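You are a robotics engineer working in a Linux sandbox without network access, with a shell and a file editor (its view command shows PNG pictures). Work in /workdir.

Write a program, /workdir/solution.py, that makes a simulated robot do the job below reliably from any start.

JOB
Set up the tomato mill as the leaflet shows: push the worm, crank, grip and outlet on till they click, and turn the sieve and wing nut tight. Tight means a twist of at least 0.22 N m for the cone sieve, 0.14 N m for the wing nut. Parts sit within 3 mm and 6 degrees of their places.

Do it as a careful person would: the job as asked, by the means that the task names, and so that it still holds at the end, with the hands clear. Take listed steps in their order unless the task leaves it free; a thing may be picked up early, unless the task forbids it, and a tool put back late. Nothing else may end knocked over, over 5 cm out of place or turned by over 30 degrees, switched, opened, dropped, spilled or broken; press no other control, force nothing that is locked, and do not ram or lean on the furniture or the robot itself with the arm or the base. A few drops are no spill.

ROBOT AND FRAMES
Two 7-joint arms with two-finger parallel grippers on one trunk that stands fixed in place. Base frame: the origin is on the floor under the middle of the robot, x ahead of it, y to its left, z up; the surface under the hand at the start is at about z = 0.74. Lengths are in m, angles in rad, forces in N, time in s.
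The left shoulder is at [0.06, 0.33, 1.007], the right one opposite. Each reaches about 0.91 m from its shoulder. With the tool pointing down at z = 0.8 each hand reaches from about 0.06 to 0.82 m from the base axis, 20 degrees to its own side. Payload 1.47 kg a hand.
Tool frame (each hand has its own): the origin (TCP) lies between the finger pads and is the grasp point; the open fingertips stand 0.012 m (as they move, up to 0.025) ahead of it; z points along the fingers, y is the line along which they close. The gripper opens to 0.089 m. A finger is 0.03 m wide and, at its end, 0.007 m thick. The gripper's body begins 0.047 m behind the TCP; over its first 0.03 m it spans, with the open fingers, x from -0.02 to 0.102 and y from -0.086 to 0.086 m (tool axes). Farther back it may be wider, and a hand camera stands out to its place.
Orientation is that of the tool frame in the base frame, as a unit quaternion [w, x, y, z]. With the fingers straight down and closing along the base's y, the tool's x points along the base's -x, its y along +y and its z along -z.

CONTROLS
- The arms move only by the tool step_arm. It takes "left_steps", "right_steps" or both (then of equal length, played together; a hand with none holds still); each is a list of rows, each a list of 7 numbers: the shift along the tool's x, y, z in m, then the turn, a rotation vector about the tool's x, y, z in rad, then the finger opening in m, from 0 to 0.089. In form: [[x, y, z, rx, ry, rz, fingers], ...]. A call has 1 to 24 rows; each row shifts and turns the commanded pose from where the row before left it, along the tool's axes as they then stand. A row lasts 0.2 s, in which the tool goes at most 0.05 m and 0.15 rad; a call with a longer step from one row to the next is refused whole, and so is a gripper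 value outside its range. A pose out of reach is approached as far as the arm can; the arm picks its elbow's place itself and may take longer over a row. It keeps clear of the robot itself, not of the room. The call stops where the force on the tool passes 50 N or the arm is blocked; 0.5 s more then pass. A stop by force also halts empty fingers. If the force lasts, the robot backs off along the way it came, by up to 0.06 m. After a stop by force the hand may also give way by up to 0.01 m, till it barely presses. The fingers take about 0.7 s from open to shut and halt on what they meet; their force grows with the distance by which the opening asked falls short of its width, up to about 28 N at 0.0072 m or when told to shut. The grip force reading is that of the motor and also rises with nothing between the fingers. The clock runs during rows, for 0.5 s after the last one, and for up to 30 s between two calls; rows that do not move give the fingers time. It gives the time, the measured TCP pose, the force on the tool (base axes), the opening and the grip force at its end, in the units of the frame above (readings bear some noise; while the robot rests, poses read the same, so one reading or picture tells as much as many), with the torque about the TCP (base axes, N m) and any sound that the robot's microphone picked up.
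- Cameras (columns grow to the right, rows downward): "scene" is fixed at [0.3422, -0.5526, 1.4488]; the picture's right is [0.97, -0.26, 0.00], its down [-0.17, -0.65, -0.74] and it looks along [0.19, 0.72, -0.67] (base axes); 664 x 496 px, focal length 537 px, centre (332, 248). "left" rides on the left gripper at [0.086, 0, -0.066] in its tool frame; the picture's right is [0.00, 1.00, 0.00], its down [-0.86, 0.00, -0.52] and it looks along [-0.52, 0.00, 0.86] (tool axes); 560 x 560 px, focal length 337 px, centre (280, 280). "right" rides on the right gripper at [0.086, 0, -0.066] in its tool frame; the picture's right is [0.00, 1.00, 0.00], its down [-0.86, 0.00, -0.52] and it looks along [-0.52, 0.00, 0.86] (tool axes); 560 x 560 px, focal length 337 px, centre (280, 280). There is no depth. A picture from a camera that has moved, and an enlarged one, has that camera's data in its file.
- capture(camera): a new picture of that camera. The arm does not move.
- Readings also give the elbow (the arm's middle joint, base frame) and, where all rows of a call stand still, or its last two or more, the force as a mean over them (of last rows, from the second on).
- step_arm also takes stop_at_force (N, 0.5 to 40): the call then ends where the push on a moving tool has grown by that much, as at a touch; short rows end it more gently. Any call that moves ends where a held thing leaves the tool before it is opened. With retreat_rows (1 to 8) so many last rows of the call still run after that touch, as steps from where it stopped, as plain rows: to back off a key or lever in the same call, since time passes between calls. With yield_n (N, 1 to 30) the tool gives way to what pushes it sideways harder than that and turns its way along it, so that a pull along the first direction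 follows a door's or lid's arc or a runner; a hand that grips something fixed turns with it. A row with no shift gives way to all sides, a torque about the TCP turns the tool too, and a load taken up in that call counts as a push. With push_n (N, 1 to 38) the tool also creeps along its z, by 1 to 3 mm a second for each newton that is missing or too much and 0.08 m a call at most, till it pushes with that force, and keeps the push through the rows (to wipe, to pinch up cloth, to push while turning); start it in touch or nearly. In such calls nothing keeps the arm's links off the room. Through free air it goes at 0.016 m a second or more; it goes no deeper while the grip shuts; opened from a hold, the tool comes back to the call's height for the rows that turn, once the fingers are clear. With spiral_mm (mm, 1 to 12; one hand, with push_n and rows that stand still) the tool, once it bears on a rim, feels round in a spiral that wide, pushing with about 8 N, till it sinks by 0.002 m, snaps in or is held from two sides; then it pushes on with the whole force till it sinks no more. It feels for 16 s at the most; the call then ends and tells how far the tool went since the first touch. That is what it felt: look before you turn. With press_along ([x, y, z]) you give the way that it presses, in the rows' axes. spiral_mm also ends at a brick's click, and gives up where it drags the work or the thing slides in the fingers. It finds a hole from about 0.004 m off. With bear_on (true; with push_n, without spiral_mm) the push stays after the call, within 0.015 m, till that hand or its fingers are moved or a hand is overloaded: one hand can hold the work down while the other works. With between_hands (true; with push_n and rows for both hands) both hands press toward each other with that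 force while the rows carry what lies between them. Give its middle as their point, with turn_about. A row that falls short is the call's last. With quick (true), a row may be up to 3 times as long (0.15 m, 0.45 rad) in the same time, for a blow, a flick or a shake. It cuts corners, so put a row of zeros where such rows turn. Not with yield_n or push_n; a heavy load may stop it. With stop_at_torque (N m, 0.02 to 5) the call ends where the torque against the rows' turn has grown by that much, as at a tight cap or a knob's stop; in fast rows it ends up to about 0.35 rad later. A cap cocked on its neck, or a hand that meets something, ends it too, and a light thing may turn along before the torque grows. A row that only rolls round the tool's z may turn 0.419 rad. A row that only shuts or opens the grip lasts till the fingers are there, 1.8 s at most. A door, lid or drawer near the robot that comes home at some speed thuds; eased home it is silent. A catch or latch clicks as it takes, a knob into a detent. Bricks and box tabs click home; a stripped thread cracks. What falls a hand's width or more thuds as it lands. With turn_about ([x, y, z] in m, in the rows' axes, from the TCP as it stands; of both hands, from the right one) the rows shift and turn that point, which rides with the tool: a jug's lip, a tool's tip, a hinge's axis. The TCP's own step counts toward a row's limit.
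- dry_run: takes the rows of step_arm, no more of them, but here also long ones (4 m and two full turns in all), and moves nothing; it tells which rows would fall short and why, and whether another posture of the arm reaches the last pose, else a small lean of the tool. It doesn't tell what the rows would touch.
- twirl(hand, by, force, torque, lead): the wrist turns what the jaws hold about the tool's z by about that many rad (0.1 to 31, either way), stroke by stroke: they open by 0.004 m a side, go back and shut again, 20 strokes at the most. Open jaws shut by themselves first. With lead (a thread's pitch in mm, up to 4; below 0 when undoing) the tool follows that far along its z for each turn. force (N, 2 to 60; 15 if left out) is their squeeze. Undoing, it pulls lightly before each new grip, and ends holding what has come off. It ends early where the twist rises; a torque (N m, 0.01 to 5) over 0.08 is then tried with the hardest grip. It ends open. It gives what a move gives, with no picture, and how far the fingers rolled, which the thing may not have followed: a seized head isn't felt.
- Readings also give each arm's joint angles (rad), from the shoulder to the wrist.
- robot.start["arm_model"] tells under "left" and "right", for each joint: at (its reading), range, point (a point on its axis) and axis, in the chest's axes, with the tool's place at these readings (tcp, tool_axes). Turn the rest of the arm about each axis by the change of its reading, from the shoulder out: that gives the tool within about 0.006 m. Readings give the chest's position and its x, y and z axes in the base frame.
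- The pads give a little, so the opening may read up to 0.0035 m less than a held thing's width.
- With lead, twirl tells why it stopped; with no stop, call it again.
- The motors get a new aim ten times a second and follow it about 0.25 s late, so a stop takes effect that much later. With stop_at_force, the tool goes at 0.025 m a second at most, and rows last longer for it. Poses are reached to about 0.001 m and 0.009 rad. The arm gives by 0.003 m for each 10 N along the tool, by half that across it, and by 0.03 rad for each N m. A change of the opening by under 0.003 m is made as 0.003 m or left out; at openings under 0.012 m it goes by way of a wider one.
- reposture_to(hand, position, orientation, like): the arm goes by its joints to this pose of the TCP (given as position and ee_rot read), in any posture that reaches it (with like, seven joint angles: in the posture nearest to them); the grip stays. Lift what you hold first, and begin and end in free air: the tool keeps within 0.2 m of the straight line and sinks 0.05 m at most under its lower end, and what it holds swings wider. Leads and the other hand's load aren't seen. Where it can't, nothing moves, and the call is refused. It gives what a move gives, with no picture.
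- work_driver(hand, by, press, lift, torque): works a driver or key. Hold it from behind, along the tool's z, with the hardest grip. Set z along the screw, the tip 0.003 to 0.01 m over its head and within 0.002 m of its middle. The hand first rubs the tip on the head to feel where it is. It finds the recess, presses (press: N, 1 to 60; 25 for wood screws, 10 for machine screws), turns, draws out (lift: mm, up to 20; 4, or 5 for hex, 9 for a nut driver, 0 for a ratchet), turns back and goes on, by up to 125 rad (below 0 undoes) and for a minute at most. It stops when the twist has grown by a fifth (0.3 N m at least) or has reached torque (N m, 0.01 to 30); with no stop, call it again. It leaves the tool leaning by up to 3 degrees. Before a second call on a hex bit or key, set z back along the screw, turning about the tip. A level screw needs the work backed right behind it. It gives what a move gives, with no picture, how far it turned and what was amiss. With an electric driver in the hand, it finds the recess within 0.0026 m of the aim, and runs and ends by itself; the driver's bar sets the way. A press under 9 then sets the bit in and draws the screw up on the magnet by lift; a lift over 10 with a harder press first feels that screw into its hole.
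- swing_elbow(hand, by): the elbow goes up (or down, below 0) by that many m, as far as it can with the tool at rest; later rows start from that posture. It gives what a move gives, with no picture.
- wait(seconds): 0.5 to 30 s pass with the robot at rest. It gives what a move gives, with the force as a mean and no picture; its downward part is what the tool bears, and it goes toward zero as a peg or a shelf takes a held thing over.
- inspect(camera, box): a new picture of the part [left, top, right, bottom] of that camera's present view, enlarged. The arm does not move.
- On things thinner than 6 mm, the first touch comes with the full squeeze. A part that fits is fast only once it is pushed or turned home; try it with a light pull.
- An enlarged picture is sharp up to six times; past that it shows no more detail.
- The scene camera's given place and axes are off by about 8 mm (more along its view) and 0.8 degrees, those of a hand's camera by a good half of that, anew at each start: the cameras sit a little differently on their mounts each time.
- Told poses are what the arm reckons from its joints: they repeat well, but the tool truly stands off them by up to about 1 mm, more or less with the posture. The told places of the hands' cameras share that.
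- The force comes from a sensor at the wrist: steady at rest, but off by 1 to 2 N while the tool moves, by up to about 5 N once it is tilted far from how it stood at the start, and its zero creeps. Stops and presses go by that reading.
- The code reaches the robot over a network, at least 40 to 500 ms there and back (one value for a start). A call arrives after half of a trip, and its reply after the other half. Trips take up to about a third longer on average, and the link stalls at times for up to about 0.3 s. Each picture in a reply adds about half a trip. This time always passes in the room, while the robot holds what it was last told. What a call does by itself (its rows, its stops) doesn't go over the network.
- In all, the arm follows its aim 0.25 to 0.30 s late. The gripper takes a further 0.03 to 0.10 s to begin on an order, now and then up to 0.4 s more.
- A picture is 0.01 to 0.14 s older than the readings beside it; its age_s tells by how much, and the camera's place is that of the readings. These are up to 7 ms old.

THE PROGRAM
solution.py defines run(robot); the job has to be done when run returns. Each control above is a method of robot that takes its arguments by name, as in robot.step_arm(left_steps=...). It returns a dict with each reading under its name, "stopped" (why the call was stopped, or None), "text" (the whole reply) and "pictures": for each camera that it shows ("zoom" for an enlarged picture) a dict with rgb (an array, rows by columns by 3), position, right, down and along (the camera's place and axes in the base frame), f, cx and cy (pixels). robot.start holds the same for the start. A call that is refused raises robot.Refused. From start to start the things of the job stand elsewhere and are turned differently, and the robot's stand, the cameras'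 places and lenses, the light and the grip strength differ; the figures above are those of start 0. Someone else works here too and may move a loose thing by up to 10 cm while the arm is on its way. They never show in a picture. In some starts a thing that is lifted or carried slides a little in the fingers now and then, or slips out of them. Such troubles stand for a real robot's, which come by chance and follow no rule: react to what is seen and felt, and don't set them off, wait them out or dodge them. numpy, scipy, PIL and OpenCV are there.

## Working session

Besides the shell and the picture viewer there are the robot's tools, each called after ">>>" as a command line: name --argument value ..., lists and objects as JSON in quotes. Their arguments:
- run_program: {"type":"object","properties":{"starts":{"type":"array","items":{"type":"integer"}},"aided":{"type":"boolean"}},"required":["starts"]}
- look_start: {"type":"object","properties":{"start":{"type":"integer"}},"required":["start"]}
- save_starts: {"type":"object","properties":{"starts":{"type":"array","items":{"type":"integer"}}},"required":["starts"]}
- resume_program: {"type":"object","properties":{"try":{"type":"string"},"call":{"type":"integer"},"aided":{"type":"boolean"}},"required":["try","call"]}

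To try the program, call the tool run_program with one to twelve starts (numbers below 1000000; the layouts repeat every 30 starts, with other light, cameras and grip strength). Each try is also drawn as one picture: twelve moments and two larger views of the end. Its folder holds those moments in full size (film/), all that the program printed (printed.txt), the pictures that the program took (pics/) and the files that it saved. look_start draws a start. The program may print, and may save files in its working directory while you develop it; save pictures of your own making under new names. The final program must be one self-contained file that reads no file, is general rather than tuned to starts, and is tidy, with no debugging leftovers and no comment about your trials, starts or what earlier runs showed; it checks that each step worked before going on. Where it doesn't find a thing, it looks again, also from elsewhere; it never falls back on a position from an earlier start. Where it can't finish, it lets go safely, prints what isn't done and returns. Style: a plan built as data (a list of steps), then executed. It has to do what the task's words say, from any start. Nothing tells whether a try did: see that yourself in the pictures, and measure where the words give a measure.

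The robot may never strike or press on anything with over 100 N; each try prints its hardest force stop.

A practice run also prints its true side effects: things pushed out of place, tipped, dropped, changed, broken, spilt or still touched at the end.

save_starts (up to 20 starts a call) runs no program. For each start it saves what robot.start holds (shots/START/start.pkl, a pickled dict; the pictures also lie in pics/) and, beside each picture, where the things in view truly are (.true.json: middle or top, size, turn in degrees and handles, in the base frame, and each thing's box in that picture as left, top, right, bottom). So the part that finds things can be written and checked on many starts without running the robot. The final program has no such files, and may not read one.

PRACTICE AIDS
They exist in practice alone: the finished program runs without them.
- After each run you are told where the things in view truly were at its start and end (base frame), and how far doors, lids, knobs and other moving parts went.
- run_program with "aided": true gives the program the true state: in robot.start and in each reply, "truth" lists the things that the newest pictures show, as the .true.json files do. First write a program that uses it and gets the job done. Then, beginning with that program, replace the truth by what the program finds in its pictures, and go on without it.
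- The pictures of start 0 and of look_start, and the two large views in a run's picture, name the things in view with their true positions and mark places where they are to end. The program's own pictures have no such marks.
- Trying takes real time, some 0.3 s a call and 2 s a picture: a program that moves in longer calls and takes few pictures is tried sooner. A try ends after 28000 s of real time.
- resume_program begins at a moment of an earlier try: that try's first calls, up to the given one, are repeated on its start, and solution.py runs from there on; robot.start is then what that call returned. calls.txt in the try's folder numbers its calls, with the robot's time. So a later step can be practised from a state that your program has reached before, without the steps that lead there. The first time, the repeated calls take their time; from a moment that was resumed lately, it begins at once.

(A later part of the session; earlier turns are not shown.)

```bash
cd /workdir && cat src/42_body.py src/44_room.py src/46_grasps.py src/50_rig.py
```

```text
# The left arm as strings of balls: link, then (x, y, z, radius) in mm from the shoulder with all joints
# at zero. The right arm is its mirror image.
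ARM_BALLS = (
    (0, ((0, 0, -220, 56), (0, 0, 0, 56))),
    (1, ((0, -70, 0, 52), (0, -92, 85, 40), (0, -5, 185, 52))),
    (2, ((0, 0, 205, 50), (52, 0, 293, 54))),
    (3, ((52, 40, 293, 48), (52, 88, 293, 48), (-25, 90, 370, 44), (-25, 0, 385, 46), (-25, 0, 470, 43))),
    (4, ((-25, 8, 490, 42), (-25, 88, 560, 30), (-25, 78, 635, 42))),
    (5, ((-25, 40, 635, 42), (-25, 0, 635, 44), (-101, 0, 632, 48), (-101, 0, 725, 39))),
)


def beads(knots):
    """Balls in m, strung closely through the given (x, y, z, radius) knots in mm."""
    knots = np.array(knots, float)
    runs = [np.linspace(a, b, int(np.linalg.norm((b - a)[:3]) / min(a[3], b[3])) + 1, endpoint=False)
            for a, b in zip(knots, knots[1:])]
    return np.concatenate(runs + [knots[-1:]]) * MM


@functools.lru_cache(maxsize=None)
def hand_balls(gap):
    """The gripper at an opening, with its camera, as balls in the tool's frame."""
    y, z = gap / 2 / MM, fingertip(gap) / MM
    knee = np.interp(gap, (0, 0.04, OPEN), (45, 62, 80)), np.interp(gap, (0, 0.04, OPEN), (-46, -52, -70))
    strings = [((33, 0, -115, 7), (81, 0, -83, 7)), ((86, 0, -82, 21),)]
    for s in (1, -1):
        strings += [((x, s * (y + 3.5), z - 4, 4.2), (x, s * (y + 3.5), z - 38, 4.2)) for x in (-12, 12)]
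        strings += [((-8, s * (y + 3.5), z - 4, 4), (8, s * (y + 3.5), z - 4, 4)),
                    ((0, s * (y + 7.5), z - 15, 7.5), (0, s * (y + 7.5), z - 40, 7.5)),
                    ((-7, s * (y + 12), z - 48, 10), (7, s * (y + 12), z - 48, 10)),
                    ((0, s * (y + 14), z - 52, 11), (0, s * knee[0], knee[1], 11), (0, s * 40, -90, 11)),
                    ((0, s * 32, -67, 24), (0, s * 24, -100, 32), (0, s * 16, -135, 36)),
                    ((0, s * 10, -67, 23),), ((0, s * 42, -160, 14),),
                    ((-40, s * 9, -89, 15), (-40, s * 9, -107, 15))]
    return np.concatenate([beads(knots) for knots in strings])


def spread_out(T, points):
    """The points carried by each of many poses."""
    return points @ np.swapaxes(T[..., :3, :3], -1, -2) + T[..., None, :3, 3]


def crowding(clearance, ample):
    """The cost of a clearance: none when it is ample, endless when nothing is left of it."""
    return np.where(clearance > 0, np.maximum(1 - clearance / ample, 0) ** 2, np.inf)


class Arm(Chain):
    """An arm with its bulk, and a stock of postures over the counter from which to solve for others."""

    def __init__(self, hand, model, chest):
        super().__init__(model, chest)
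        mirror = (1, 1 if hand == "left" else -1, 1)
        upright = self.links(np.zeros(7))[0]
        balls = [(link, apply(inverse(upright[link]), self.points[0] + ball[:3] * mirror), ball[3])
                 for link, knots in ARM_BALLS for ball in beads(knots)]
        self.outer = slice(sum(link == 0 for link, _, _ in balls) + 1, len(balls))
        balls += [(6, apply(self.tool, ball[:3]), ball[3]) for ball in hand_balls(OPEN) if ball[3] > 0.02]
        self.link, self.centres, self.radii = (np.array(column) for column in zip(*balls))
        self.pairs = np.nonzero(self.link[:, None] + 3 <= self.link)
        q = np.random.default_rng(0).uniform((-2.6, -1.7, -2.6, 0.3, -2.4, -0.6, 0), (2.6, 1.7, 2.6, 2.9, 2.4, 2.8, 0),
                                             (60000, 7))
        tool = self.tcp(q)
        x, y, z = tool[:, :3, 3].T
        useful = (x > 0.1) & (abs(y) < 0.8) & (z > TABLE - 0.05) & (z < TABLE + 0.5) & (tool[:, 2, 2] < 0.3)
        self.stock, self.stock_tools = q[useful], tool[useful]
        self.index = cKDTree(self.key(self.stock_tools))

    @staticmethod
    def key(tool):
        return np.concatenate([tool[:, :3, 3] - 0.2 * tool[:, :3, 2], 0.25 * tool[:, :3, 2]], 1)

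    def postures(self, goals, each=12):
        """Postures that reach the goals, and the number of the goal for each."""
        near = self.index.query(self.key(goals), each)[1].ravel()
        goal = np.repeat(np.arange(len(goals)), each)
        q, tool = self.stock[near], self.stock_tools[near]
        roll = np.arctan2(*[(tool[:, :3, k] * goals[goal, :3, 0]).sum(1) for k in (1, 0)])
        q[:, 6] = roll * np.sign(self.axes[6] @ self.tool[:3, 2])
        q, reached = self.solve(goals[goal], q, 8)
        backwards = np.cos(q[:, 0]) + np.cos(q[:, 2]) < 0
        q[backwards, :3] = q[backwards, :3] * (1, -1, 1) + (np.pi, 0, np.pi)
        q[:, ::2] = (q[:, ::2] + np.pi) % (2 * np.pi) - np.pi
        good = reached & (self.slack(q) > 0.1)
        return q[good], goal[good]

    def bulk(self, q):
        """The centres of the arm's balls in each posture."""
        T = self.links(q)[:, self.link]
        return (T[..., :3, :3] @ self.centres[:, :, None])[..., 0] + T[..., :3, 3]

    def clearance(self, q, room):
        """How far each posture's links are from the room and from each other."""
        centres = self.bulk(q)
        first, second = self.pairs
        own = np.linalg.norm(centres[:, first] - centres[:, second], axis=2) - self.radii[first] - self.radii[second]
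        return np.minimum(own.min(1), room.clearance(centres[:, self.outer], self.radii[self.outer]) - 0.005)

    def strain(self, q):
        """The cost of postures near a joint's end or near a stretched or folded arm."""
        J = self.jacobian(q)[1]
        agility = np.sqrt(np.maximum(np.linalg.eigvalsh(J @ J.transpose(0, 2, 1))[:, 0], 0))
        return crowding(self.slack(q) - 0.1, 0.35) + 2 * crowding(agility - 0.03, 0.06)


# ---------------------------------------------------------------- keeping clear

# What stands round the bolted mill, as boxes in mm in its frame.
SURROUNDINGS = MM * np.array([
    [(-2000, 480, -900), (2000, 900, 2000)],    # side wall
    [(390, -2000, -900), (900, 2000, 2000)],    # back wall
    [(-130, -350, -130), (100, -250, -105)],    # foot of the stave rack
    [(-121, -328, -130), (75, -260, -12)],      # its staves
    [(-260, -900, -130), (-160, -234, -95)],    # small parts of the grape press
    [(-125, -900, -130), (140, -410, -30)],     # its tray
    [(-30, -600, -130), (60, -500, 200)],       # its spindle
    [(115, -900, -130), (330, -290, 140)],      # its leaflet
])
WORKTOP = MM * np.array([(-305, -240), (200, 470)])
FAR = 0.04


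def bounds(points):
    return np.float32([points.min(0), points.max(0)])


class Room:
    """What one arm must keep clear of: counter, surroundings, things as (shape, pose), and balls."""

    def __init__(self, mill, floor, things, balls=()):
        self.mill, self.floor, self.balls = mill, floor, balls
        self.boxes = np.float32(SURROUNDINGS + mill[:3, 3])
        self.things = [(shape, inverse(T), bounds(apply(T, shape.corners))) for shape, T in things]

    def clearance(self, centres, radii, counter=True):
        """The least clearance in each row of balls, up to FAR. Large balls stand for rougher shapes."""
        radii = np.broadcast_to(np.float32(radii + 0.2 * np.maximum(radii - 0.008, 0)), centres.shape[:-1]).ravel()
        points = centres.reshape(-1, 3)
        columns = np.ascontiguousarray(points.T, np.float32)
        free = np.minimum(columns[2] - radii - (self.floor if counter else 0), FAR)

        def outside(box):
            return np.sqrt(sum(np.maximum(np.maximum(low - column, column - high), 0) ** 2
                               for column, low, high in zip(columns, *box))) - radii

        for box in self.boxes:
            free = np.minimum(free, outside(box))
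        for shape, to_shape, box in self.things:
            near = np.flatnonzero(outside(box) < free)
            free[near] = np.minimum(free[near], shape.distance(apply(to_shape, points[near])) - radii[near])
        if len(self.balls):
            near = np.flatnonzero(outside(bounds(self.balls[:, :3])) - 0.08 < free)
            distance = (cdist(points[near], self.balls[:, :3]) - self.balls[:, 3]).min(1)
            free[near] = np.minimum(free[near], distance - radii[near] - 0.015)
        return free.reshape(centres.shape[:-1]).min(-1, initial=FAR)

    def apart_from_things(self, balls):
        return min((shape.distance(apply(to_shape, balls[:, :3])) - balls[:, 3]).min() for shape, to_shape, _ in self.things)

    def around(self, poses, balls, counter=True):
        """The clearance of balls carried by each pose."""
        return self.clearance(spread_out(poses, balls[:, :3]), balls[:, 3], counter)


def follow(arm, room, ways, now):
    """For each way (a row of tool poses) the cost of the best posture in which to begin it, and that posture."""
    costs, best = np.full(len(ways), np.inf), np.zeros((len(ways), 7))
    if not len(ways):
        return costs, best
    first, way = arm.postures(ways[:, 0])
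    habit = 0.03 * ((first - now) ** 2) @ (0.5, 1, 0.5, 1, 1, 1, 0.3) + 0.02 * first ** 2 @ (1, 3, 1, 0, 2, 0, 0)
    q, worst = first, np.zeros(len(first))
    for k in range(ways.shape[1]):
        q, reached = arm.solve(ways[way, k], q, 4)
        worst = np.maximum(worst, arm.strain(q) + 2 * crowding(arm.clearance(q, room), 0.035))
        alive = reached & np.isfinite(worst)
        first, way, habit, q, worst = (values[alive] for values in (first, way, habit, q, worst))
    order = np.argsort(-(habit + worst))
    costs[way[order]], best[way[order]] = (habit + worst)[order], first[order]
    return costs, best


def shortest(lengths):
    """The length and the nodes of the shortest path from node 0 to node 1."""
    reached, before = dijkstra(lengths, indices=1, return_predecessors=True)
    path = [0]
    while before[path[-1]] >= 0:
        path.append(before[path[-1]])
    return reached[0], path


def route(arm, room, start, goal, balls, laden):
    """Postures through which the joints can go straight from start to goal; None if there are none.

    The balls ride with the tool. A laden hand stays low and over the counter where it can.
    """
    rng = np.random.default_rng(1)
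    ends = np.array([start, goal])
    end_tools = arm.tcp(ends)

    def clearance(q):
        return np.stack([arm.clearance(q, room) + 0.01, room.around(arm.tcp(q), balls)], 1)

    at_ends = np.minimum(clearance(ends) - 0.001, 0.7 * clearance(ends))

    def free(q):
        away = np.linalg.norm(q[:, None] - ends, axis=2)[..., None]
        return (clearance(q) > np.minimum(ample, (at_ends + ample * np.maximum(away - 0.1, 0)).min(1))).all(1)

    def toll(q):
        x, _, z = (arm.tcp(q)[:, :3, 3] - room.mill[:3, 3]).T
        risk = 20 * np.maximum(WORKTOP[0, 0] + 0.05 - x, 0) + 6 * np.maximum(z - 0.05, 0)
        return np.mean(risk if laden else 6 * np.maximum(0.05 - z, 0))

    exits = np.repeat(ends, 3, 0)
    outward = unit([way for tool in end_tools for way in (Z, -tool[:3, 2], Z - X)])
    for _ in range(5):
        tools = arm.tcp(exits[-6:])
        tools[:, :3, 3] += 0.055 * outward
        exits = np.concatenate([exits, arm.solve(tools, exits[-6:], 4)[0]])
    for count, ample in ((40, 0.02), (120, 0.012), (350, 0.006)):
        base = rng.choice([0, 1, 0.5, 0.3, 0.7], count, p=[0.3, 0.3, 0.2, 0.1, 0.1])[:, None] * (goal - start) + start
        size = rng.uniform(0.2, 1 + count / 250, (count, 1))
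        tools = arm.tcp(base)
        tools[:, :3, 3] += size * (rng.normal((-0.03, 0, 0.1), 0.07, (count, 3)) - 0.05 * tools[:, :3, 2])
        nodes = arm.solve(tools, base, 6)[0] + size * rng.normal(0, 0.05 + count / 1500, (count, 7))
        nodes = np.concatenate([exits[6:], nodes])
        nodes = np.concatenate([ends, nodes[(arm.slack(nodes) > 0.15) & np.isfinite(arm.strain(nodes)) & free(nodes)]])
        lengths = np.linalg.norm((nodes[:, None] - nodes) * (0.7, 1, 0.7, 1, 0.7, 0.7, 0.3), axis=2) + 0.3
        proven = np.full_like(lengths, np.inf)
        for tried in range(2 * len(nodes)):
            hope, path = shortest(lengths)
            cost, safe_path = shortest(proven)
            if not np.isfinite(hope):
                break
            if cost < hope * (1.001 + (tried / 50) ** 2):
                return nodes[safe_path[1:]]
            a, b = next(leg for leg in zip(path, path[1:]) if not np.isfinite(proven[leg]))
            q = np.linspace(nodes[a], nodes[b], int(lengths[a, b] / 0.04))[1:-1]
            clear = free(q[::5]).all() and free(q).all()
            length = lengths[a, b] * (1 + toll(q)) if clear else np.inf
            lengths[a, b] = lengths[b, a] = proven[a, b] = proven[b, a] = length
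    return None


# ---------------------------------------------------------------- grasps

@dataclass(eq=False)
class Grasp:
    tool: np.ndarray    # the tool's pose in the part's frame
    width: float        # what the fingers read when they hold it
    opening: float      # how wide they are when they come and go
    cost: float = 0.0


def pinches(width, low, high, tilts, floor=-1000, past=None, frame=np.eye(4), spare=16, cost=0.0):
    """Grasps that close along a frame's y on its z axis between low and high (mm).

    The tool leans from that axis by each of the tilts (degrees), with its camera on either side. The
    fingers stay above floor, and reach no farther than past beyond the axis.
    """
    tip = fingertip(width * MM) / MM
    pad = np.array([(x, 0, tip - z) for x in np.linspace(-14, 14, 15) for z in np.linspace(1.5, 22.5, 15)])
    corners = np.array([(x, 0, tip - z) for x in (-12, 12) for z in (4, 36)])
    grasps = []
    for tilt in np.radians(tilts):
        T = turn(Y * (np.pi + tilt))
        spots = apply(T, pad)
        rise = max((low + high) / 2 - spots[:, 2].mean(), floor + 4 - apply(T, corners)[:, 2].min())
        touching = spots[(spots[:, 2] + rise > low) & (spots[:, 2] + rise < high)]
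        aside = -touching[:, 0].mean()
        if past is not None:
            aside = max(aside, 4 - past - apply(T, corners)[:, 0].min())
        T = frame @ shift(aside * MM, 0, rise * MM) @ T
        grasps += [Grasp(T @ turn(Z * roll), width * MM, (width + spare) * MM, cost) for roll in (0, np.pi)]
    return grasps


def presses(top, gap, tilts):
    """Poses in which the corners of the fingers, gap apart, touch a part's end at the height top (mm)."""
    grasps = []
    for tilt in np.radians(tilts):
        T = turn(Y * (np.pi + tilt))
        corner = apply(T, (-0.012, 0, fingertip(gap * MM) - 0.00455))
        T = pose(Z * (top + 4) * MM - corner) @ T
        grasps += [Grasp(T @ turn(Z * roll), gap * MM, gap * MM, 0.2 * tilt) for roll in (0, np.pi)]
    return grasps


def rim(x, y, outward):
    """The frame for pinching a wall that stands at (x, y) in mm."""
    return aimed((x * MM, y * MM, 0), Z, np.cross(outward, Z))


def degrees(first, last, step=15):
    return np.arange(first, last + 1, step)


GRASPS = {
    WORM: pinches(40, 97, 127, [90], past=12),
    BUSH: pinches(28, 0, 10, degrees(0, 50, 10), floor=1.8),
    CRANK: (pinches(8, 35, 60, degrees(45, 135), past=10.3, frame=aimed(0.012 * Z, X, Y))
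            + pinches(8, 35, 60, degrees(45, 135), past=10.3, frame=aimed(0.012 * Z, X, -Y))
            + pinches(25, 0, 20, degrees(-90, 30), floor=2)),
    NUT: pinches(20, 0, 14, degrees(-50, 50, 10), floor=3),
    GRIP: pinches(25, 31, 51, (0, 15)) + pinches(25, 31, 51, (20, 30, 45, 60, 70, 75, 82, 90), past=10.3),
    SIEVE: pinches(43, 30, 55, (50, 60, 75, 90, 105), floor=30),
    OUTLET: pinches(42, 20, 38, degrees(0, 135)),
    HOPPER: pinches(6.5, 58, 76, degrees(-30, 30), floor=59, frame=rim(0, 59, Y)),
    PUSHER: pinches(28, 91, 107, degrees(0, 90)) + pinches(28, 91, 107, degrees(45, 90), past=11.5, cost=0.1),
    DISH: [grasp for frame in (rim(40, 19, X), rim(40, -19, X), rim(0, 55, Y))
           for grasp in pinches(4, 14, 36, degrees(-45, 45), floor=10, frame=frame)],
    CUP: pinches(56, 30, 46, degrees(0, 75)) + pinches(7, 28, 46, (-20, 0, 20), frame=rim(0, 24, Y), cost=0.7),
}
# For parts that are on the mill: grasps to lead them on, poses to press them home, grasps to turn them.
LEADING = {**GRASPS, WORM: pinches(38.5, 155, 185, [90], past=12), 
           CRANK: pinches(25, 0, 20, (*degrees(-90, -30), 30), floor=2)}
PRESSING = {WORM: presses(233, 0, (35, 50, 65)), CRANK: presses(20, 11, (35, 45, 55, 70)),
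            GRIP: presses(57, 0, (75, 85)), OUTLET: presses(38, 31, (50, 65, 80))}
TURNING = {NUT: pinches(20, 6, 24, (40, 45, 50), floor=2, spare=36)[1::2],
           SIEVE: pinches(59.4, 0, 12, (60, 75, 90), floor=0, past=14, spare=12)}


def spins(part, count=24):
    """The moves about its own axis that leave a part as it was."""
    count = part.sides or count
    return np.array([turn(Z * 2 * np.pi * k / count) for k in range(count)])


# ---------------------------------------------------------------- the robot

class Setback(Exception):
    """Something did not go as planned; the step may be tried again."""


class Rig:
    """The robot's controls in terms of poses, with the newest readings."""

    def __init__(self, robot):
        self.robot, self.readings = robot, dict(robot.start)
        chest = pose(robot.start["chest position"], np.array(robot.start["chest axes"]).T)
        self.arms = {hand: Arm(hand, robot.start["arm_model"][hand], chest) for hand in HANDS}
        self.eyes = {hand: Eye(robot.start["pictures"][hand]) for hand in HANDS}
        self.asked = dict.fromkeys(HANDS, OPEN)
        self.trim = dict.fromkeys(HANDS, np.eye(4))
        self.clicked = False    # whether the last sound of a push fit was one that took

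    def call(self, control, **arguments):
        try:
            reply = getattr(self.robot, control)(**arguments)
        except self.robot.Refused as refusal:
            raise Setback(f"{control} was refused: {refusal}") from None
        self.readings.update(reply)
        for sound in re.findall("snap|click|pop", str(reply.get("heard"))):
            self.clicked = sound != "pop"
        return reply

    def joints(self, hand):
        return np.array(self.readings[hand + "_joint angles"])

    def gap(self, hand):
        return round(float(np.clip(self.readings[hand + "_finger_gap"], 0, OPEN)), 4)

    def force(self, hand):
        return np.array(self.readings[hand + "_contact_force"])

    def torque(self, hand):
        return np.array(self.readings[hand + "_wrist_torque"])

    def told(self, hand):
        rotation = Rotation.from_quat(np.roll(self.readings[hand + "_ee_rot"], -1)).as_matrix()
        return pose(self.readings[hand + "_position"], rotation)

    def tool(self, hand):
        return self.trim[hand] @ self.told(hand)

    def rest(self):
        return self.call("wait", seconds=0.5)

    def rows(self, hand, steps, **options):
        rows = [[*map(float, step), float(self.asked[hand])] for step in steps]
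        return self.call("step_arm", **{hand + "_steps": rows}, **options)

    def glide(self, hand, *goals, pace=0.02, spin=0.1, **options):
        """Moves the tool straight through the goals, by pace (m) and spin (rad) a row at most."""
        poses = [self.tool(hand)]
        for goal in goals:
            poses += between(poses[-1], goal, pace, spin)
        steps = [untwist(inverse(a) @ b) for a, b in zip(poses, poses[1:])]
        for first in range(0, len(steps), 24):
            reply = self.rows(hand, steps[first:first + 24], **options)
            if reply["stopped"]:
                break
        return reply

    def arrive(self, hand, goal, **options):
        """Glides to a goal in free air, and makes up for what the arm falls short."""
        for _ in range(3):
            distance, angle = apart(self.tool(hand), goal)
            if distance < 1.1 * MM and angle < 0.012 or self.glide(hand, goal, **options)["stopped"]:
                break

    def push(self, hand, direction, force, rows, **options):
        """Bears along a direction with a force for the time of some rows."""
        along = self.tool(hand)[:3, :3].T @ direction
        return self.rows(hand, [np.zeros(6)] * rows, push_n=force, press_along=along.tolist(), **options)

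    def twisting(self, hand, T):
        """The torque on the tool about the z axis of a pose."""
        return (self.torque(hand) + np.cross(self.tool(hand)[:3, 3] - T[:3, 3], self.force(hand))) @ T[:3, 2]

    def grip(self, hand, opening):
        self.asked[hand] = min(max(opening, 0.0), OPEN)
        return self.rows(hand, [np.zeros(6)])

    def swing(self, hand, q):
        """Goes straight by the joints to a posture, in legs over which the tool's path bends little."""
        arm, now = self.arms[hand], self.joints(hand)
        places = arm.tcp(np.linspace(now, q, 21))[:, :3, 3]
        bend = np.linalg.norm(places - np.linspace(places[0], places[-1], 21), axis=1).max()
        dip, span = places[[0, -1], 2].min() - places[:, 2].min(), np.abs(q - now).max()
        if bend < 0.15 and dip < 0.035:
            goal = arm.tcp(q)[0]
            quaternion = np.roll(Rotation.from_matrix(goal[:3, :3]).as_quat(), 1)
            try:
                return self.call("reposture_to", hand=hand, position=(goal[:3, 3] - self.eyes[hand].offset).tolist(),
                                 orientation=quaternion.tolist(), like=q.tolist())
            except Setback:
                if span < 0.2:
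                    raise
        reply = self.swing(hand, (now + q) / 2)
        return reply if reply["stopped"] else self.swing(hand, q)

    def picture(self, hand, point=None, radius=None):
        """The hand camera's whole view, or the part of it round a point; None if the point is out of view."""
        eye = self.eyes[hand]
        if point is None:
            picture = self.call("capture", camera=hand)["pictures"][hand]
        else:
            x, y, z = apply(inverse(self.tool(hand) @ eye.mount), point)
            middle = np.array([x, y]) / max(z, 0.01) * eye.f + eye.centre
            half = int(np.clip(radius / max(z, 0.01) * eye.f, eye.size / 12, eye.size / 2))
            if (np.abs(middle - eye.size / 2) > (eye.size + half) / 2).any():
                return None
            left, top = np.clip(middle - half, 0, eye.size - 2 * half).astype(int).tolist()
            reply = self.call("inspect", camera=hand, box=[left, top, left + 2 * half, top + 2 * half])
            picture = reply["pictures"]["zoom"]
        view = View(picture, eye, self.gap(hand))
        self.trim[hand] = view.tool @ inverse(self.told(hand))
        return view
```

```bash
cd /workdir && cat src/55_bench.py src/60_look.py devtail.py
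```

```text
# ---------------------------------------------------------------- the bench: what stands where

def other(hand):
    return HANDS[1 - HANDS.index(hand)]


def load_balls(part, T=np.eye(4)):
    """A part as small balls, in the frame in which T gives its pose."""
    points = apply(T, part.shape.skin[::len(part.shape.skin) // 250 + 1])
    return np.c_[points, np.full(len(points), 0.002)]


def swept(poses, balls):
    """The balls as each of the poses carries them, in one list."""
    return np.c_[spread_out(poses, balls[:, :3]).reshape(-1, 3), np.tile(balls[:, 3], len(poses))]


def viewpoints(target, distance, azimuths, elevations):
    """Camera poses that look at the target from the given directions (degrees), rolled every way."""
    poses = []
    for azimuth, elevation in np.radians(list(itertools.product(azimuths, elevations))):
        out = np.array([np.cos(azimuth) * np.cos(elevation), np.sin(azimuth) * np.cos(elevation), np.sin(elevation)])
        level = aimed(target + distance * out, -out, (-np.sin(azimuth), np.cos(azimuth), 0))
        poses += [level @ turn(Z * roll) for roll in np.radians(degrees(0, 330, 30))]
    return np.array(poses)


class Bench:
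    """Knows where the mill and its parts are, and moves the arms among them."""

    def __init__(self, rig):
        self.rig = rig
        self.mill = None
        self.floor = TABLE + 0.12   # the arms stay above this until the parts are found
        self.fixtures = []          # (shape, pose) of the mill, the leaflet and the worm's rest
        self.poses = {}             # of the parts that no hand holds
        self.held = {}              # for a hand, its part and the part's pose in the tool's frame
        self.mounted = []           # the parts that are on the mill or in their places
        self.homes = {}             # for a hand, the posture in which it waits

    def things(self, *but):
        return self.fixtures + [(part.shape, T) for part, T in self.poses.items() if part not in but]

    def loose(self, *but):
        return [part for part in self.poses if part not in self.mounted and part not in but]

    def carried(self, hand):
        """The hand with its load, as balls in the tool's frame."""
        balls = hand_balls(self.rig.gap(hand))
        return np.concatenate([balls, load_balls(*self.held[hand])]) if hand in self.held else balls

    def room(self, things, beside=None, posture=None):
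        """The room with the given things in it, and with the arm named by beside, as it is or in a posture."""
        if beside is None:
            return Room(self.mill, self.floor, things)
        arm, q = self.rig.arms[beside], self.rig.joints(beside) if posture is None else posture
        balls = np.concatenate([np.c_[arm.bulk(q)[0], arm.radii], swept(arm.tcp(q), self.carried(beside)[::2])])
        return Room(self.mill, self.floor, things, balls)

    def travel(self, hand, q, make_way=True):
        """Takes an arm to a posture. The other arm is parked first if it is in the way."""
        rig, arm = self.rig, self.rig.arms[hand]
        if np.abs(rig.joints(hand) - q).max() < 0.03:
            return
        if make_way and self.in_the_way(hand, np.linspace(rig.joints(hand), q, 8)[1:]):
            self.park(other(hand))
        path = route(arm, self.room(self.things(), other(hand)), rig.joints(hand), q, self.carried(hand),
                     hand in self.held)
        if path is None:
            raise Setback(f"the {hand} arm finds no free way")
        for posture in path:
            reply = rig.swing(hand, posture)
            if reply["stopped"]:
                raise Setback(f"the {hand} arm stopped on its way: {reply['stopped']}")
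        rig.rest()

    def in_the_way(self, hand, q):
        """Whether the other arm is near this one in any of the postures."""
        arm, second = self.rig.arms[hand], self.rig.arms[other(hand)]
        bulk = np.concatenate([*arm.bulk(q), arm.tcp(q)[:, :3, 3]])
        beside = np.concatenate([*second.bulk(self.rig.joints(other(hand))), [self.rig.tool(other(hand))[:3, 3]]])
        return cdist(bulk, beside).min() < 0.2

    def home(self, hand):
        """The posture in which an arm waits at its side and overlooks the counter."""
        if hand not in self.homes:
            y = self.mill[1, 3] + (0.34 if hand == "left" else -0.36)
            x = min(0.3, self.mill[0, 3] - 0.25)
            middle = apply(self.mill, (-0.08, 0.2 if hand == "left" else 0, -AXIS_HEIGHT))
            cameras = [aimed((x, y, z), middle - (x, y, z), X) @ turn(Z * roll)
                       for z in (1.17, 1.22) for roll in np.radians(degrees(0, 330, 30))]
            self.homes[hand] = self.handiest(hand, np.array(cameras) @ inverse(CAMERA), 0.0, self.room(self.fixtures))
        return self.homes[hand]

    def park(self, hand):
        if apart(self.rig.tool(hand), self.rig.arms[hand].tcp(self.home(hand))[0])[0] > 0.02:
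            self.travel(hand, self.home(hand), make_way=False)

    def handiest(self, hand, tools, costs, room):
        """The posture for the handiest of the tool poses."""
        costs = costs + crowding(room.around(tools, self.carried(hand)) - 0.015, 0.025)
        fitting = np.isfinite(costs)
        reach, q = follow(self.rig.arms[hand], room, tools[fitting, None], self.rig.joints(hand))
        if not np.isfinite(reach).any():
            raise Setback(f"the {hand} hand cannot get where it is needed")
        return q[np.argmin(costs[fitting] + reach)]

    def look_from(self, hand, cameras, costs=0.0):
        tools = cameras @ inverse(self.rig.eyes[hand].mount)
        self.travel(hand, self.handiest(hand, tools, costs, self.room(self.things())))


# ---------------------------------------------------------------- looking

SURE = 0.42     # the score from which a close picture counts as showing a part


class Lookout(Bench):
    """Finds the mill and the parts with the hand cameras."""

    def survey(self):
        rig = self.rig
        views = [View(rig.readings["pictures"][hand], rig.eyes[hand], rig.gap(hand)) for hand in HANDS]
        self.find_mill(views)
        close = []
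        for hand, azimuths in (("right", (255, 185)), ("left", (105, 175))):
            for azimuth in azimuths:
                cameras = viewpoints(self.mill[:3, 3], 0.26, (azimuth - 10, azimuth + 10), (45, 55))
                rolled = cameras[:, :3, 0] @ rig.tool(hand)[:3, 1]
                self.look_from(hand, cameras, np.abs(rolled))
                close += [rig.picture(hand), rig.picture(hand, self.mill[:3, 3], 0.075)]
        views = [self.overview(hand, -0.09, y) for hand, y in zip(HANDS, (0.27, -0.08))]
        self.mill = calibrate(list(rig.eyes.values()), close + views, self.mill, (4, 2, 1, 0.7))
        self.fixtures[0] = MILL, self.mill
        hunches = [self.spot(part, views + close[::4], HANDS, usual=True) for part in PARTS]
        for part, hunch in zip(PARTS, hunches):
            if part not in self.poses:
                self.search(part, hunch)
        worm = self.poses[WORM]
        self.fixtures.append((WORM_REST, aimed((*apply(worm, 0.1055 * Z)[:2], TABLE), Z, worm[:3, 2])))
        self.floor = TABLE

    def find_mill(self, views):
        """Finds the mill and its leaflet. If the pictures don't show the mill, the hands turn for others."""
        rig = self.rig
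        for _ in range(4):
            fits = [settle(views, MILL, guess, (0.01, 0.01, 0.001, 1e-4, 1e-4, 0.01), (12, 8, 6, 4, 3, 2), play=0.005)
                    for view in views
                    for guess in sweep([Chart(view, ())], MILL, [shift(z=TABLE + AXIS_HEIGHT)],
                                       ((0.35, -0.4), (0.9, 0.6)), count=2)]
            mill, support = max(fits, key=lambda entry: entry[1], default=(None, 0))
            if support > 0.32:
                break
            for hand in HANDS:
                rig.glide(hand, rig.tool(hand) @ turn(0.5 * Z * np.sign(rig.joints(hand)[6])))
            views = [rig.picture(hand) for hand in HANDS]
        else:
            raise Setback("the mill is nowhere to be seen")
        self.mill = calibrate(list(rig.eyes.values()), views, mill, (14, 10, 7, 5, 3, 2, 1))
        self.fixtures = [(MILL, self.mill)]
        guesses = sweep([Chart(view, self.fixtures) for view in views], LEAFLET,
                        [shift(z=TABLE) @ turn(Z * yaw) for yaw in np.arange(-0.15, 0.16, 0.015)],
                        self.mill[:2, 3] + ((0.07, -0.1), (0.24, 0.25)), count=6)
        fits = [settle(views, LEAFLET, guess, (0.01, 0.01, 0.001, 1e-4, 0.01, 0.05), (10, 6, 4, 2), self.fixtures)
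                for guess in guesses]
        self.fixtures += [(LEAFLET, T) for T, _ in sorted(fits, key=lambda entry: -entry[1])[:1]]

    def overview(self, hand, x, y):
        """A picture of the counter from high above a place, given in the mill's frame."""
        self.look_from(hand, viewpoints(apply(self.mill, (x, y, -AXIS_HEIGHT)), 0.42, (180,), (70, 80, 90)),
                       np.repeat((0.4, 0.1, 0), 12))
        return self.rig.picture(hand)

    def close_look(self, hand, part, guess):
        """Fits a resting part in an enlarged picture; gives its score and pose."""
        view = self.rig.picture(hand, apply(guess, part.shape.middle), part.shape.radius + 0.015)
        if view is None:
            return 0.0, guess
        return examine([view], part, guess, self.things(part), (4, 2.5, 1.5, 1, 0.7))

    def spot(self, part, views, hands, usual):
        """Seeks the part in pictures, and notes it if one of the hands confirms it; gives its likeliest place."""
        found = candidates(views, part, self.things(part), self.mill[:2, 3] + WORKTOP, usual)
        for score, guess in found:
            for hand in sorted(hands, key=lambda hand: apart(self.rig.tool(hand), guess)[0]) * bool(score > 0.2):
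                close_score, T = self.close_look(hand, part, guess)
                if close_score > SURE:
                    self.poses[part] = T
                    return T[:3, 3]
        return found[0][1][:3, 3] if found else None

    def search(self, part, near=None):
        """Looks for a part from several places, first near the given point."""
        self.poses.pop(part, None)
        places = [(-0.15, -0.08), (-0.15, 0.25), (0.06, -0.1), (0.06, 0.2), (-0.2, 0.08), (0.0, 0.35)]
        if near is not None:
            x, y, _ = apply(inverse(self.mill), near)
            first = np.clip((x, y), (-0.2, -0.15), (0.04, 0.33))
            places = [first] + sorted(places, key=lambda place: np.linalg.norm(place - first))
        for x, y in places:
            hand = "left" if self.mill[1, 3] + y > 0.1 else "right"
            try:
                view = self.overview(hand, x, y)
            except Setback:
                continue
            for usual in (True, False):
                self.spot(part, [view], [hand], usual)
                if part in self.poses:
                    return
        raise Setback(f"the {part.name} is nowhere to be seen")

    def in_sight(self, hand, part, T):
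        """The share of a part at T that a hand's camera has in plain view."""
        rig, eye = self.rig, self.rig.eyes[hand]
        camera = rig.tool(hand) @ eye.mount
        gripper = [(shape(rig.gap(hand)), rig.tool(hand)) for shape in (fingers, knuckles)]
        loads = [(load.shape, rig.tool(holder) @ inside) for holder, (load, inside) in self.held.items()]
        cover = np.concatenate([shape.front(inverse(camera) @ at) for shape, at in gripper + loads + self.things(part)])
        dots = apply(inverse(camera) @ T, part.shape.dots)
        framed = np.abs(dots[:, :2]).max(1) * eye.f < dots[:, 2] * (eye.size / 2 - 10)
        balls = np.concatenate([np.c_[arm.bulk(rig.joints(name))[0], arm.radii][(arm.link < 6) | (name != hand)]
                                for name, arm in rig.arms.items()]
                               + [swept(rig.tool(other(hand))[None], hand_balls(rig.gap(other(hand))))])
        centres = apply(inverse(camera), balls[:, :3])
        along = np.clip(dots @ centres.T / (dots ** 2).sum(1, keepdims=True), 0, 1)
        behind_arm = (np.linalg.norm(along[..., None] * dots[:, None] - centres, axis=2) < balls[:, 3] + 0.012).any(1)
        return np.mean(framed & ~behind_arm & ~hidden(dots, cover))

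    def glance(self, hand):
        """Checks the loose parts that a hand's camera sees, and seeks any that are gone; tells if one has moved."""
        shown = [part for part in self.loose() if self.in_sight(hand, part, self.poses[part]) > 0.7]
        view, moved, gone = self.rig.picture(hand) if shown else None, False, {}
        for part in shown:
            was = self.poses[part]
            T, support = settle([view], part.shape, was, freedom(part, was), (3, 2), self.things(part), 150)
            if support > 0.5 and apart(T, was)[0] < 0.004:
                continue
            score, T = self.close_look(hand, part, was)
            if score < SURE - 0.1:
                gone[part] = self.poses.pop(part)[:3, 3]
            elif apart(T, was)[0] > 0.006:
                self.poses[part], moved = T, True
        for part, place in gone.items():
            self.search(part, place)
        return moved or bool(gone)


# ======== development harness
import sys,pickle,time,traceback,types
from PIL import Image
NC=[0]; T00=time.time()
def P(*a): print(f'[{NC[0]:3d}]',*a)
_call=Rig.call
def _logged(self,control,**kw):
    t=time.time()
    try: r=_call(self,control,**kw)
    except Setback as e: P('REFUSED',e); raise
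    NC[0]+=1
    if VERB and control not in('capture','inspect'):
        h=kw.get('hand') or next((h for h in HANDS if h+'_steps' in kw),None) or getattr(self,'_h','left'); self._h=h
        o={k:v for k,v in kw.items() if k not in('hand','position','orientation','like','left_steps','right_steps')}
        extra=''
        if 'like' in kw: extra='dq %.2f'%np.abs(self.joints(h)-kw['like']).max()
        snd=[l for l in r['text'].split('\n') if not l.startswith(('t:','left_','right_','chest','truth'))]
        print(f'    {NC[0]} t={r["t"]} {control} {h[0]} {o or ""} p={(self.tool(h)[:3,3]-ORG)*1000} F={self.force(h)} M={self.torque(h)} g={self.gap(h)*1000:.1f}/{r[h+"_gripper_force"]} {extra} {"STOP" if r["stopped"] else ""} {" | ".join(snd)[:700]}')
    return r
Rig.call=_logged
_pic=Rig.picture; META=[]
def _pic2(self,hand,*a,**k):
    v=_pic(self,hand,*a,**k)
    if v is not None:
        META.append(dict(n=NC[0],hand=hand,eye=dict(v.eye.__dict__),gap=v.gap,told=v.told,f=v.f,centre=v.centre)); pickle.dump(META,open('meta.pkl','wb')); self.last=v
    return v
Rig.picture=_pic2
VERB=True; ORG=np.zeros(3)
def draw(v,shape,T,im=None,things=(),n=400):
    im=v.rgb.copy() if im is None else im
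    s=Sight(v,shape,lambda x:inverse(v.camera)@T,v.cover(things),n); _,px,n,c=s.trace(0); su=s.support(0)
    for p,k in zip(px,su): cv2.circle(im,tuple(np.round(p*16).astype(int).tolist()),10,(0,255,0) if k>0.4 else (0,80,255),-1,cv2.LINE_AA,4)
    return im
def saveim(im,name): Image.fromarray(im).save(f'{NC[0]:03d}_{name}.jpg',quality=88)
BYNAME={p.name:p for p in PARTS}
def snapshot(b,tag):
    shapes={id(v):k for k,v in globals().items() if isinstance(v,Shape)}
    r=b.rig
    pickle.dump(dict(n=NC[0],start=START[0],eyes={h:e.__dict__ for h,e in r.eyes.items()},asked=r.asked,trim=r.trim,readings={k:v for k,v in r.readings.items() if k!='pictures'},mill=b.mill,fixtures=[(shapes[id(s)],T) for s,T in b.fixtures],poses={p.name:T for p,T in b.poses.items()},held={h:(v[0].name,)+tuple(v[1:]) for h,v in b.held.items()},mounted=[p.name for p in getattr(b,'mounted',[])],homes=b.homes,clicked=r.clicked),open(f'state_{NC[0]}.pkl','wb')); P('SNAPSHOT',tag,f'real {time.time()-T00:.0f}s cpu {time.process_time():.0f}s')
START=[None]
def begin(robot,state=None,cls=None):
    sys.stdout=open('log.txt','w',buffering=1); np.set_printoptions(precision=2,suppress=True,linewidth=220)
    cls=cls or globals().get('Fitter',Lookout)
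    if state is None:
        START[0]={k:v for k,v in robot.start.items()}; return cls(Rig(robot))
    S=pickle.load(open(state,'rb')); START[0]=S['start']; NC[0]=S['n']
    rig=Rig(types.SimpleNamespace(start=S['start'])); rig.robot=robot; [rig.eyes[h].__dict__.update(S['eyes'][h]) for h in HANDS]; rig.asked,rig.trim=S['asked'],S['trim']; rig.readings=S['readings']
    b=cls(rig); b.mill=S['mill']; b.fixtures=[(globals()[k],T) for k,T in S['fixtures']]; b.poses={BYNAME[k]:T for k,T in S['poses'].items()}; b.held={h:(BYNAME[v[0]],)+v[1:] for h,v in S['held'].items()}; b.mounted=[BYNAME[k] for k in S['mounted']]
    ORG[:]=b.mill[:3,3]; b.floor=TABLE; b.homes=S.get('homes',{}); rig.clicked=S.get('clicked',False)
    return b
def rel(b,T,ref=np.eye(4)):
    R=b.mill@ref; return np.r_[(b.mill[:3,:3].T@(T[:3,3]-R[:3,3]))*1000,np.degrees(Rotation.from_matrix(T[:3,:3]@R[:3,:3].T).as_rotvec())]
_cl=Lookout.close_look
def _cl2(self,hand,part,guess):
    s,T=_cl(self,hand,part,guess); r=self.rig
    P('close_look',hand,part.name,round(float(s),2),(apply(T,part.shape.middle))*1000,'moved',np.array(apart(T,guess))*(1000,57.3))
    if 'zoom' in r.readings['pictures']: saveim(draw(View(r.readings['pictures']['zoom'],r.eyes[hand],r.gap(hand)),part.shape,T,things=self.things(part)),'look_'+part.name.replace(' ',''))
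    return s,T
Lookout.close_look=_cl2
def truth(b,name):
    for t in (b.rig.readings.get('truth') or {}).get('things',[]) if isinstance(b.rig.readings.get('truth'),dict) else b.rig.readings.get('truth') or []:
        if t['name'].endswith(name): P('TRUTH',t['name'],(np.array(t['centre'])-ORG)*1000,'yaw',t['yaw'],'tilt',t['tilt'],{k:v for k,v in t.items() if k not in('name','centre','size','yaw','tilt','foot_top_z','box')})
def shot(b,hand,name,point=None,radius=None):
    v=b.rig.picture(hand,point,radius)
    if v is not None: saveim(v.rgb,name)
    return v
def scene(b,name,p=(0,0,0),r=0.12):
    c=START[0]['pictures']['scene']; d=apply(b.mill,p)-c['position']; z=d@c['along']; u,v=c['cx']+c['f']*(d@c['right'])/z,c['cy']+c['f']*(d@c['down'])/z; h=r*c['f']/z
    saveim(b.rig.call('inspect',camera='scene',box=[int(u-h),int(v-h*.75),int(u+h),int(v+h*.75)])['pictures']['zoom']['rgb'],name); META.append(None)
_ll=Carrier.look_at_load
def _ll2(self,hand,*a,**k):
    part,T0=self.held[hand]; s=_ll(self,hand,*a,**k); v=self.rig.last
    if hand in self.held:
        T=self.held[hand][1]; P('load',part.name,s,'change in tool',untwist(T@inverse(T0))*np.repeat((1000,57.3),3),'middle',(apply(v.tool@T,part.shape.middle)-ORG)*1000)
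        saveim(draw(v,part.shape,v.tool@T),'load_'+part.name.replace(' ','')); truth(self,part.name)
    return s
Carrier.look_at_load=_ll2

def _desc(a):
    if isinstance(a,Part): return a.name
    if isinstance(a,Way): return 'Way(inf)' if not np.isfinite(a.cost) else 'Way(%.2f %s w%.0f tilt%.0f at %s z %s)'%(a.cost,a.hand,a.grasp.width*1000,np.degrees(angle_of(-a.grasp.tool[:3,2],Z)),np.round((a.place[:3,3]-ORG)*1000),a.tools[0][:3,2])
    if isinstance(a,(tuple,list)): return '('+' '.join(map(_desc,a))+')'
    if isinstance(a,(str,bool,np.bool_)) or a is None: return str(a)
    return '.'
def _trace(cls,name,enter=True):
    f=getattr(cls,name)
    def g(self,*a,**k):
        t=time.process_time()
        if enter: P('>',name,_desc(a)[:80])
        out=f(self,*a,**k)
        if not enter or out is not None: P('<',name,_desc(a)[:60],_desc(out),'cpu %.1f'%(time.process_time()-t))
        return out
    setattr(cls,name,g)
for _n in 'set_aside pick put_down line_up slide put_on lead_on hang click tighten check search'.split(): _trace(Fitter,_n)
for _n in 'handling best_way glance'.split(): _trace(Fitter,_n,False)
_som=Fitter.see_on_mill
def _som2(self,part):
    try: _som(self,part)
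    finally:
        v=self.rig.last; T=self.poses.get(part,self.seat_of(part)); s=Sight(v,part.shape,lambda x:inverse(v.camera)@T,v.cover(self.things(part)),300).support(0); off=inverse(self.seat_of(part))@T
        P('on mill',part.name,'%.2f'%(s.sum()/(len(s)+10)),len(s),off[:3,3]*1000,'tilt %.1f roll %.1f'%(np.degrees(angle_of(off[:3,2],Z)),np.degrees(roll_of(off))),'middle',(apply(T,part.shape.middle)-ORG)*1000); truth(self,part.name)
        saveim(draw(v,part.shape,T,things=self.things(part)),'on_'+part.name.replace(' ',''))
Fitter.see_on_mill=_som2
_tw=Rig.twisting
def _tw2(self,h,T):
    t=_tw(self,h,T); P('twist %.3f'%t); return t
Rig.twisting=_tw2
```

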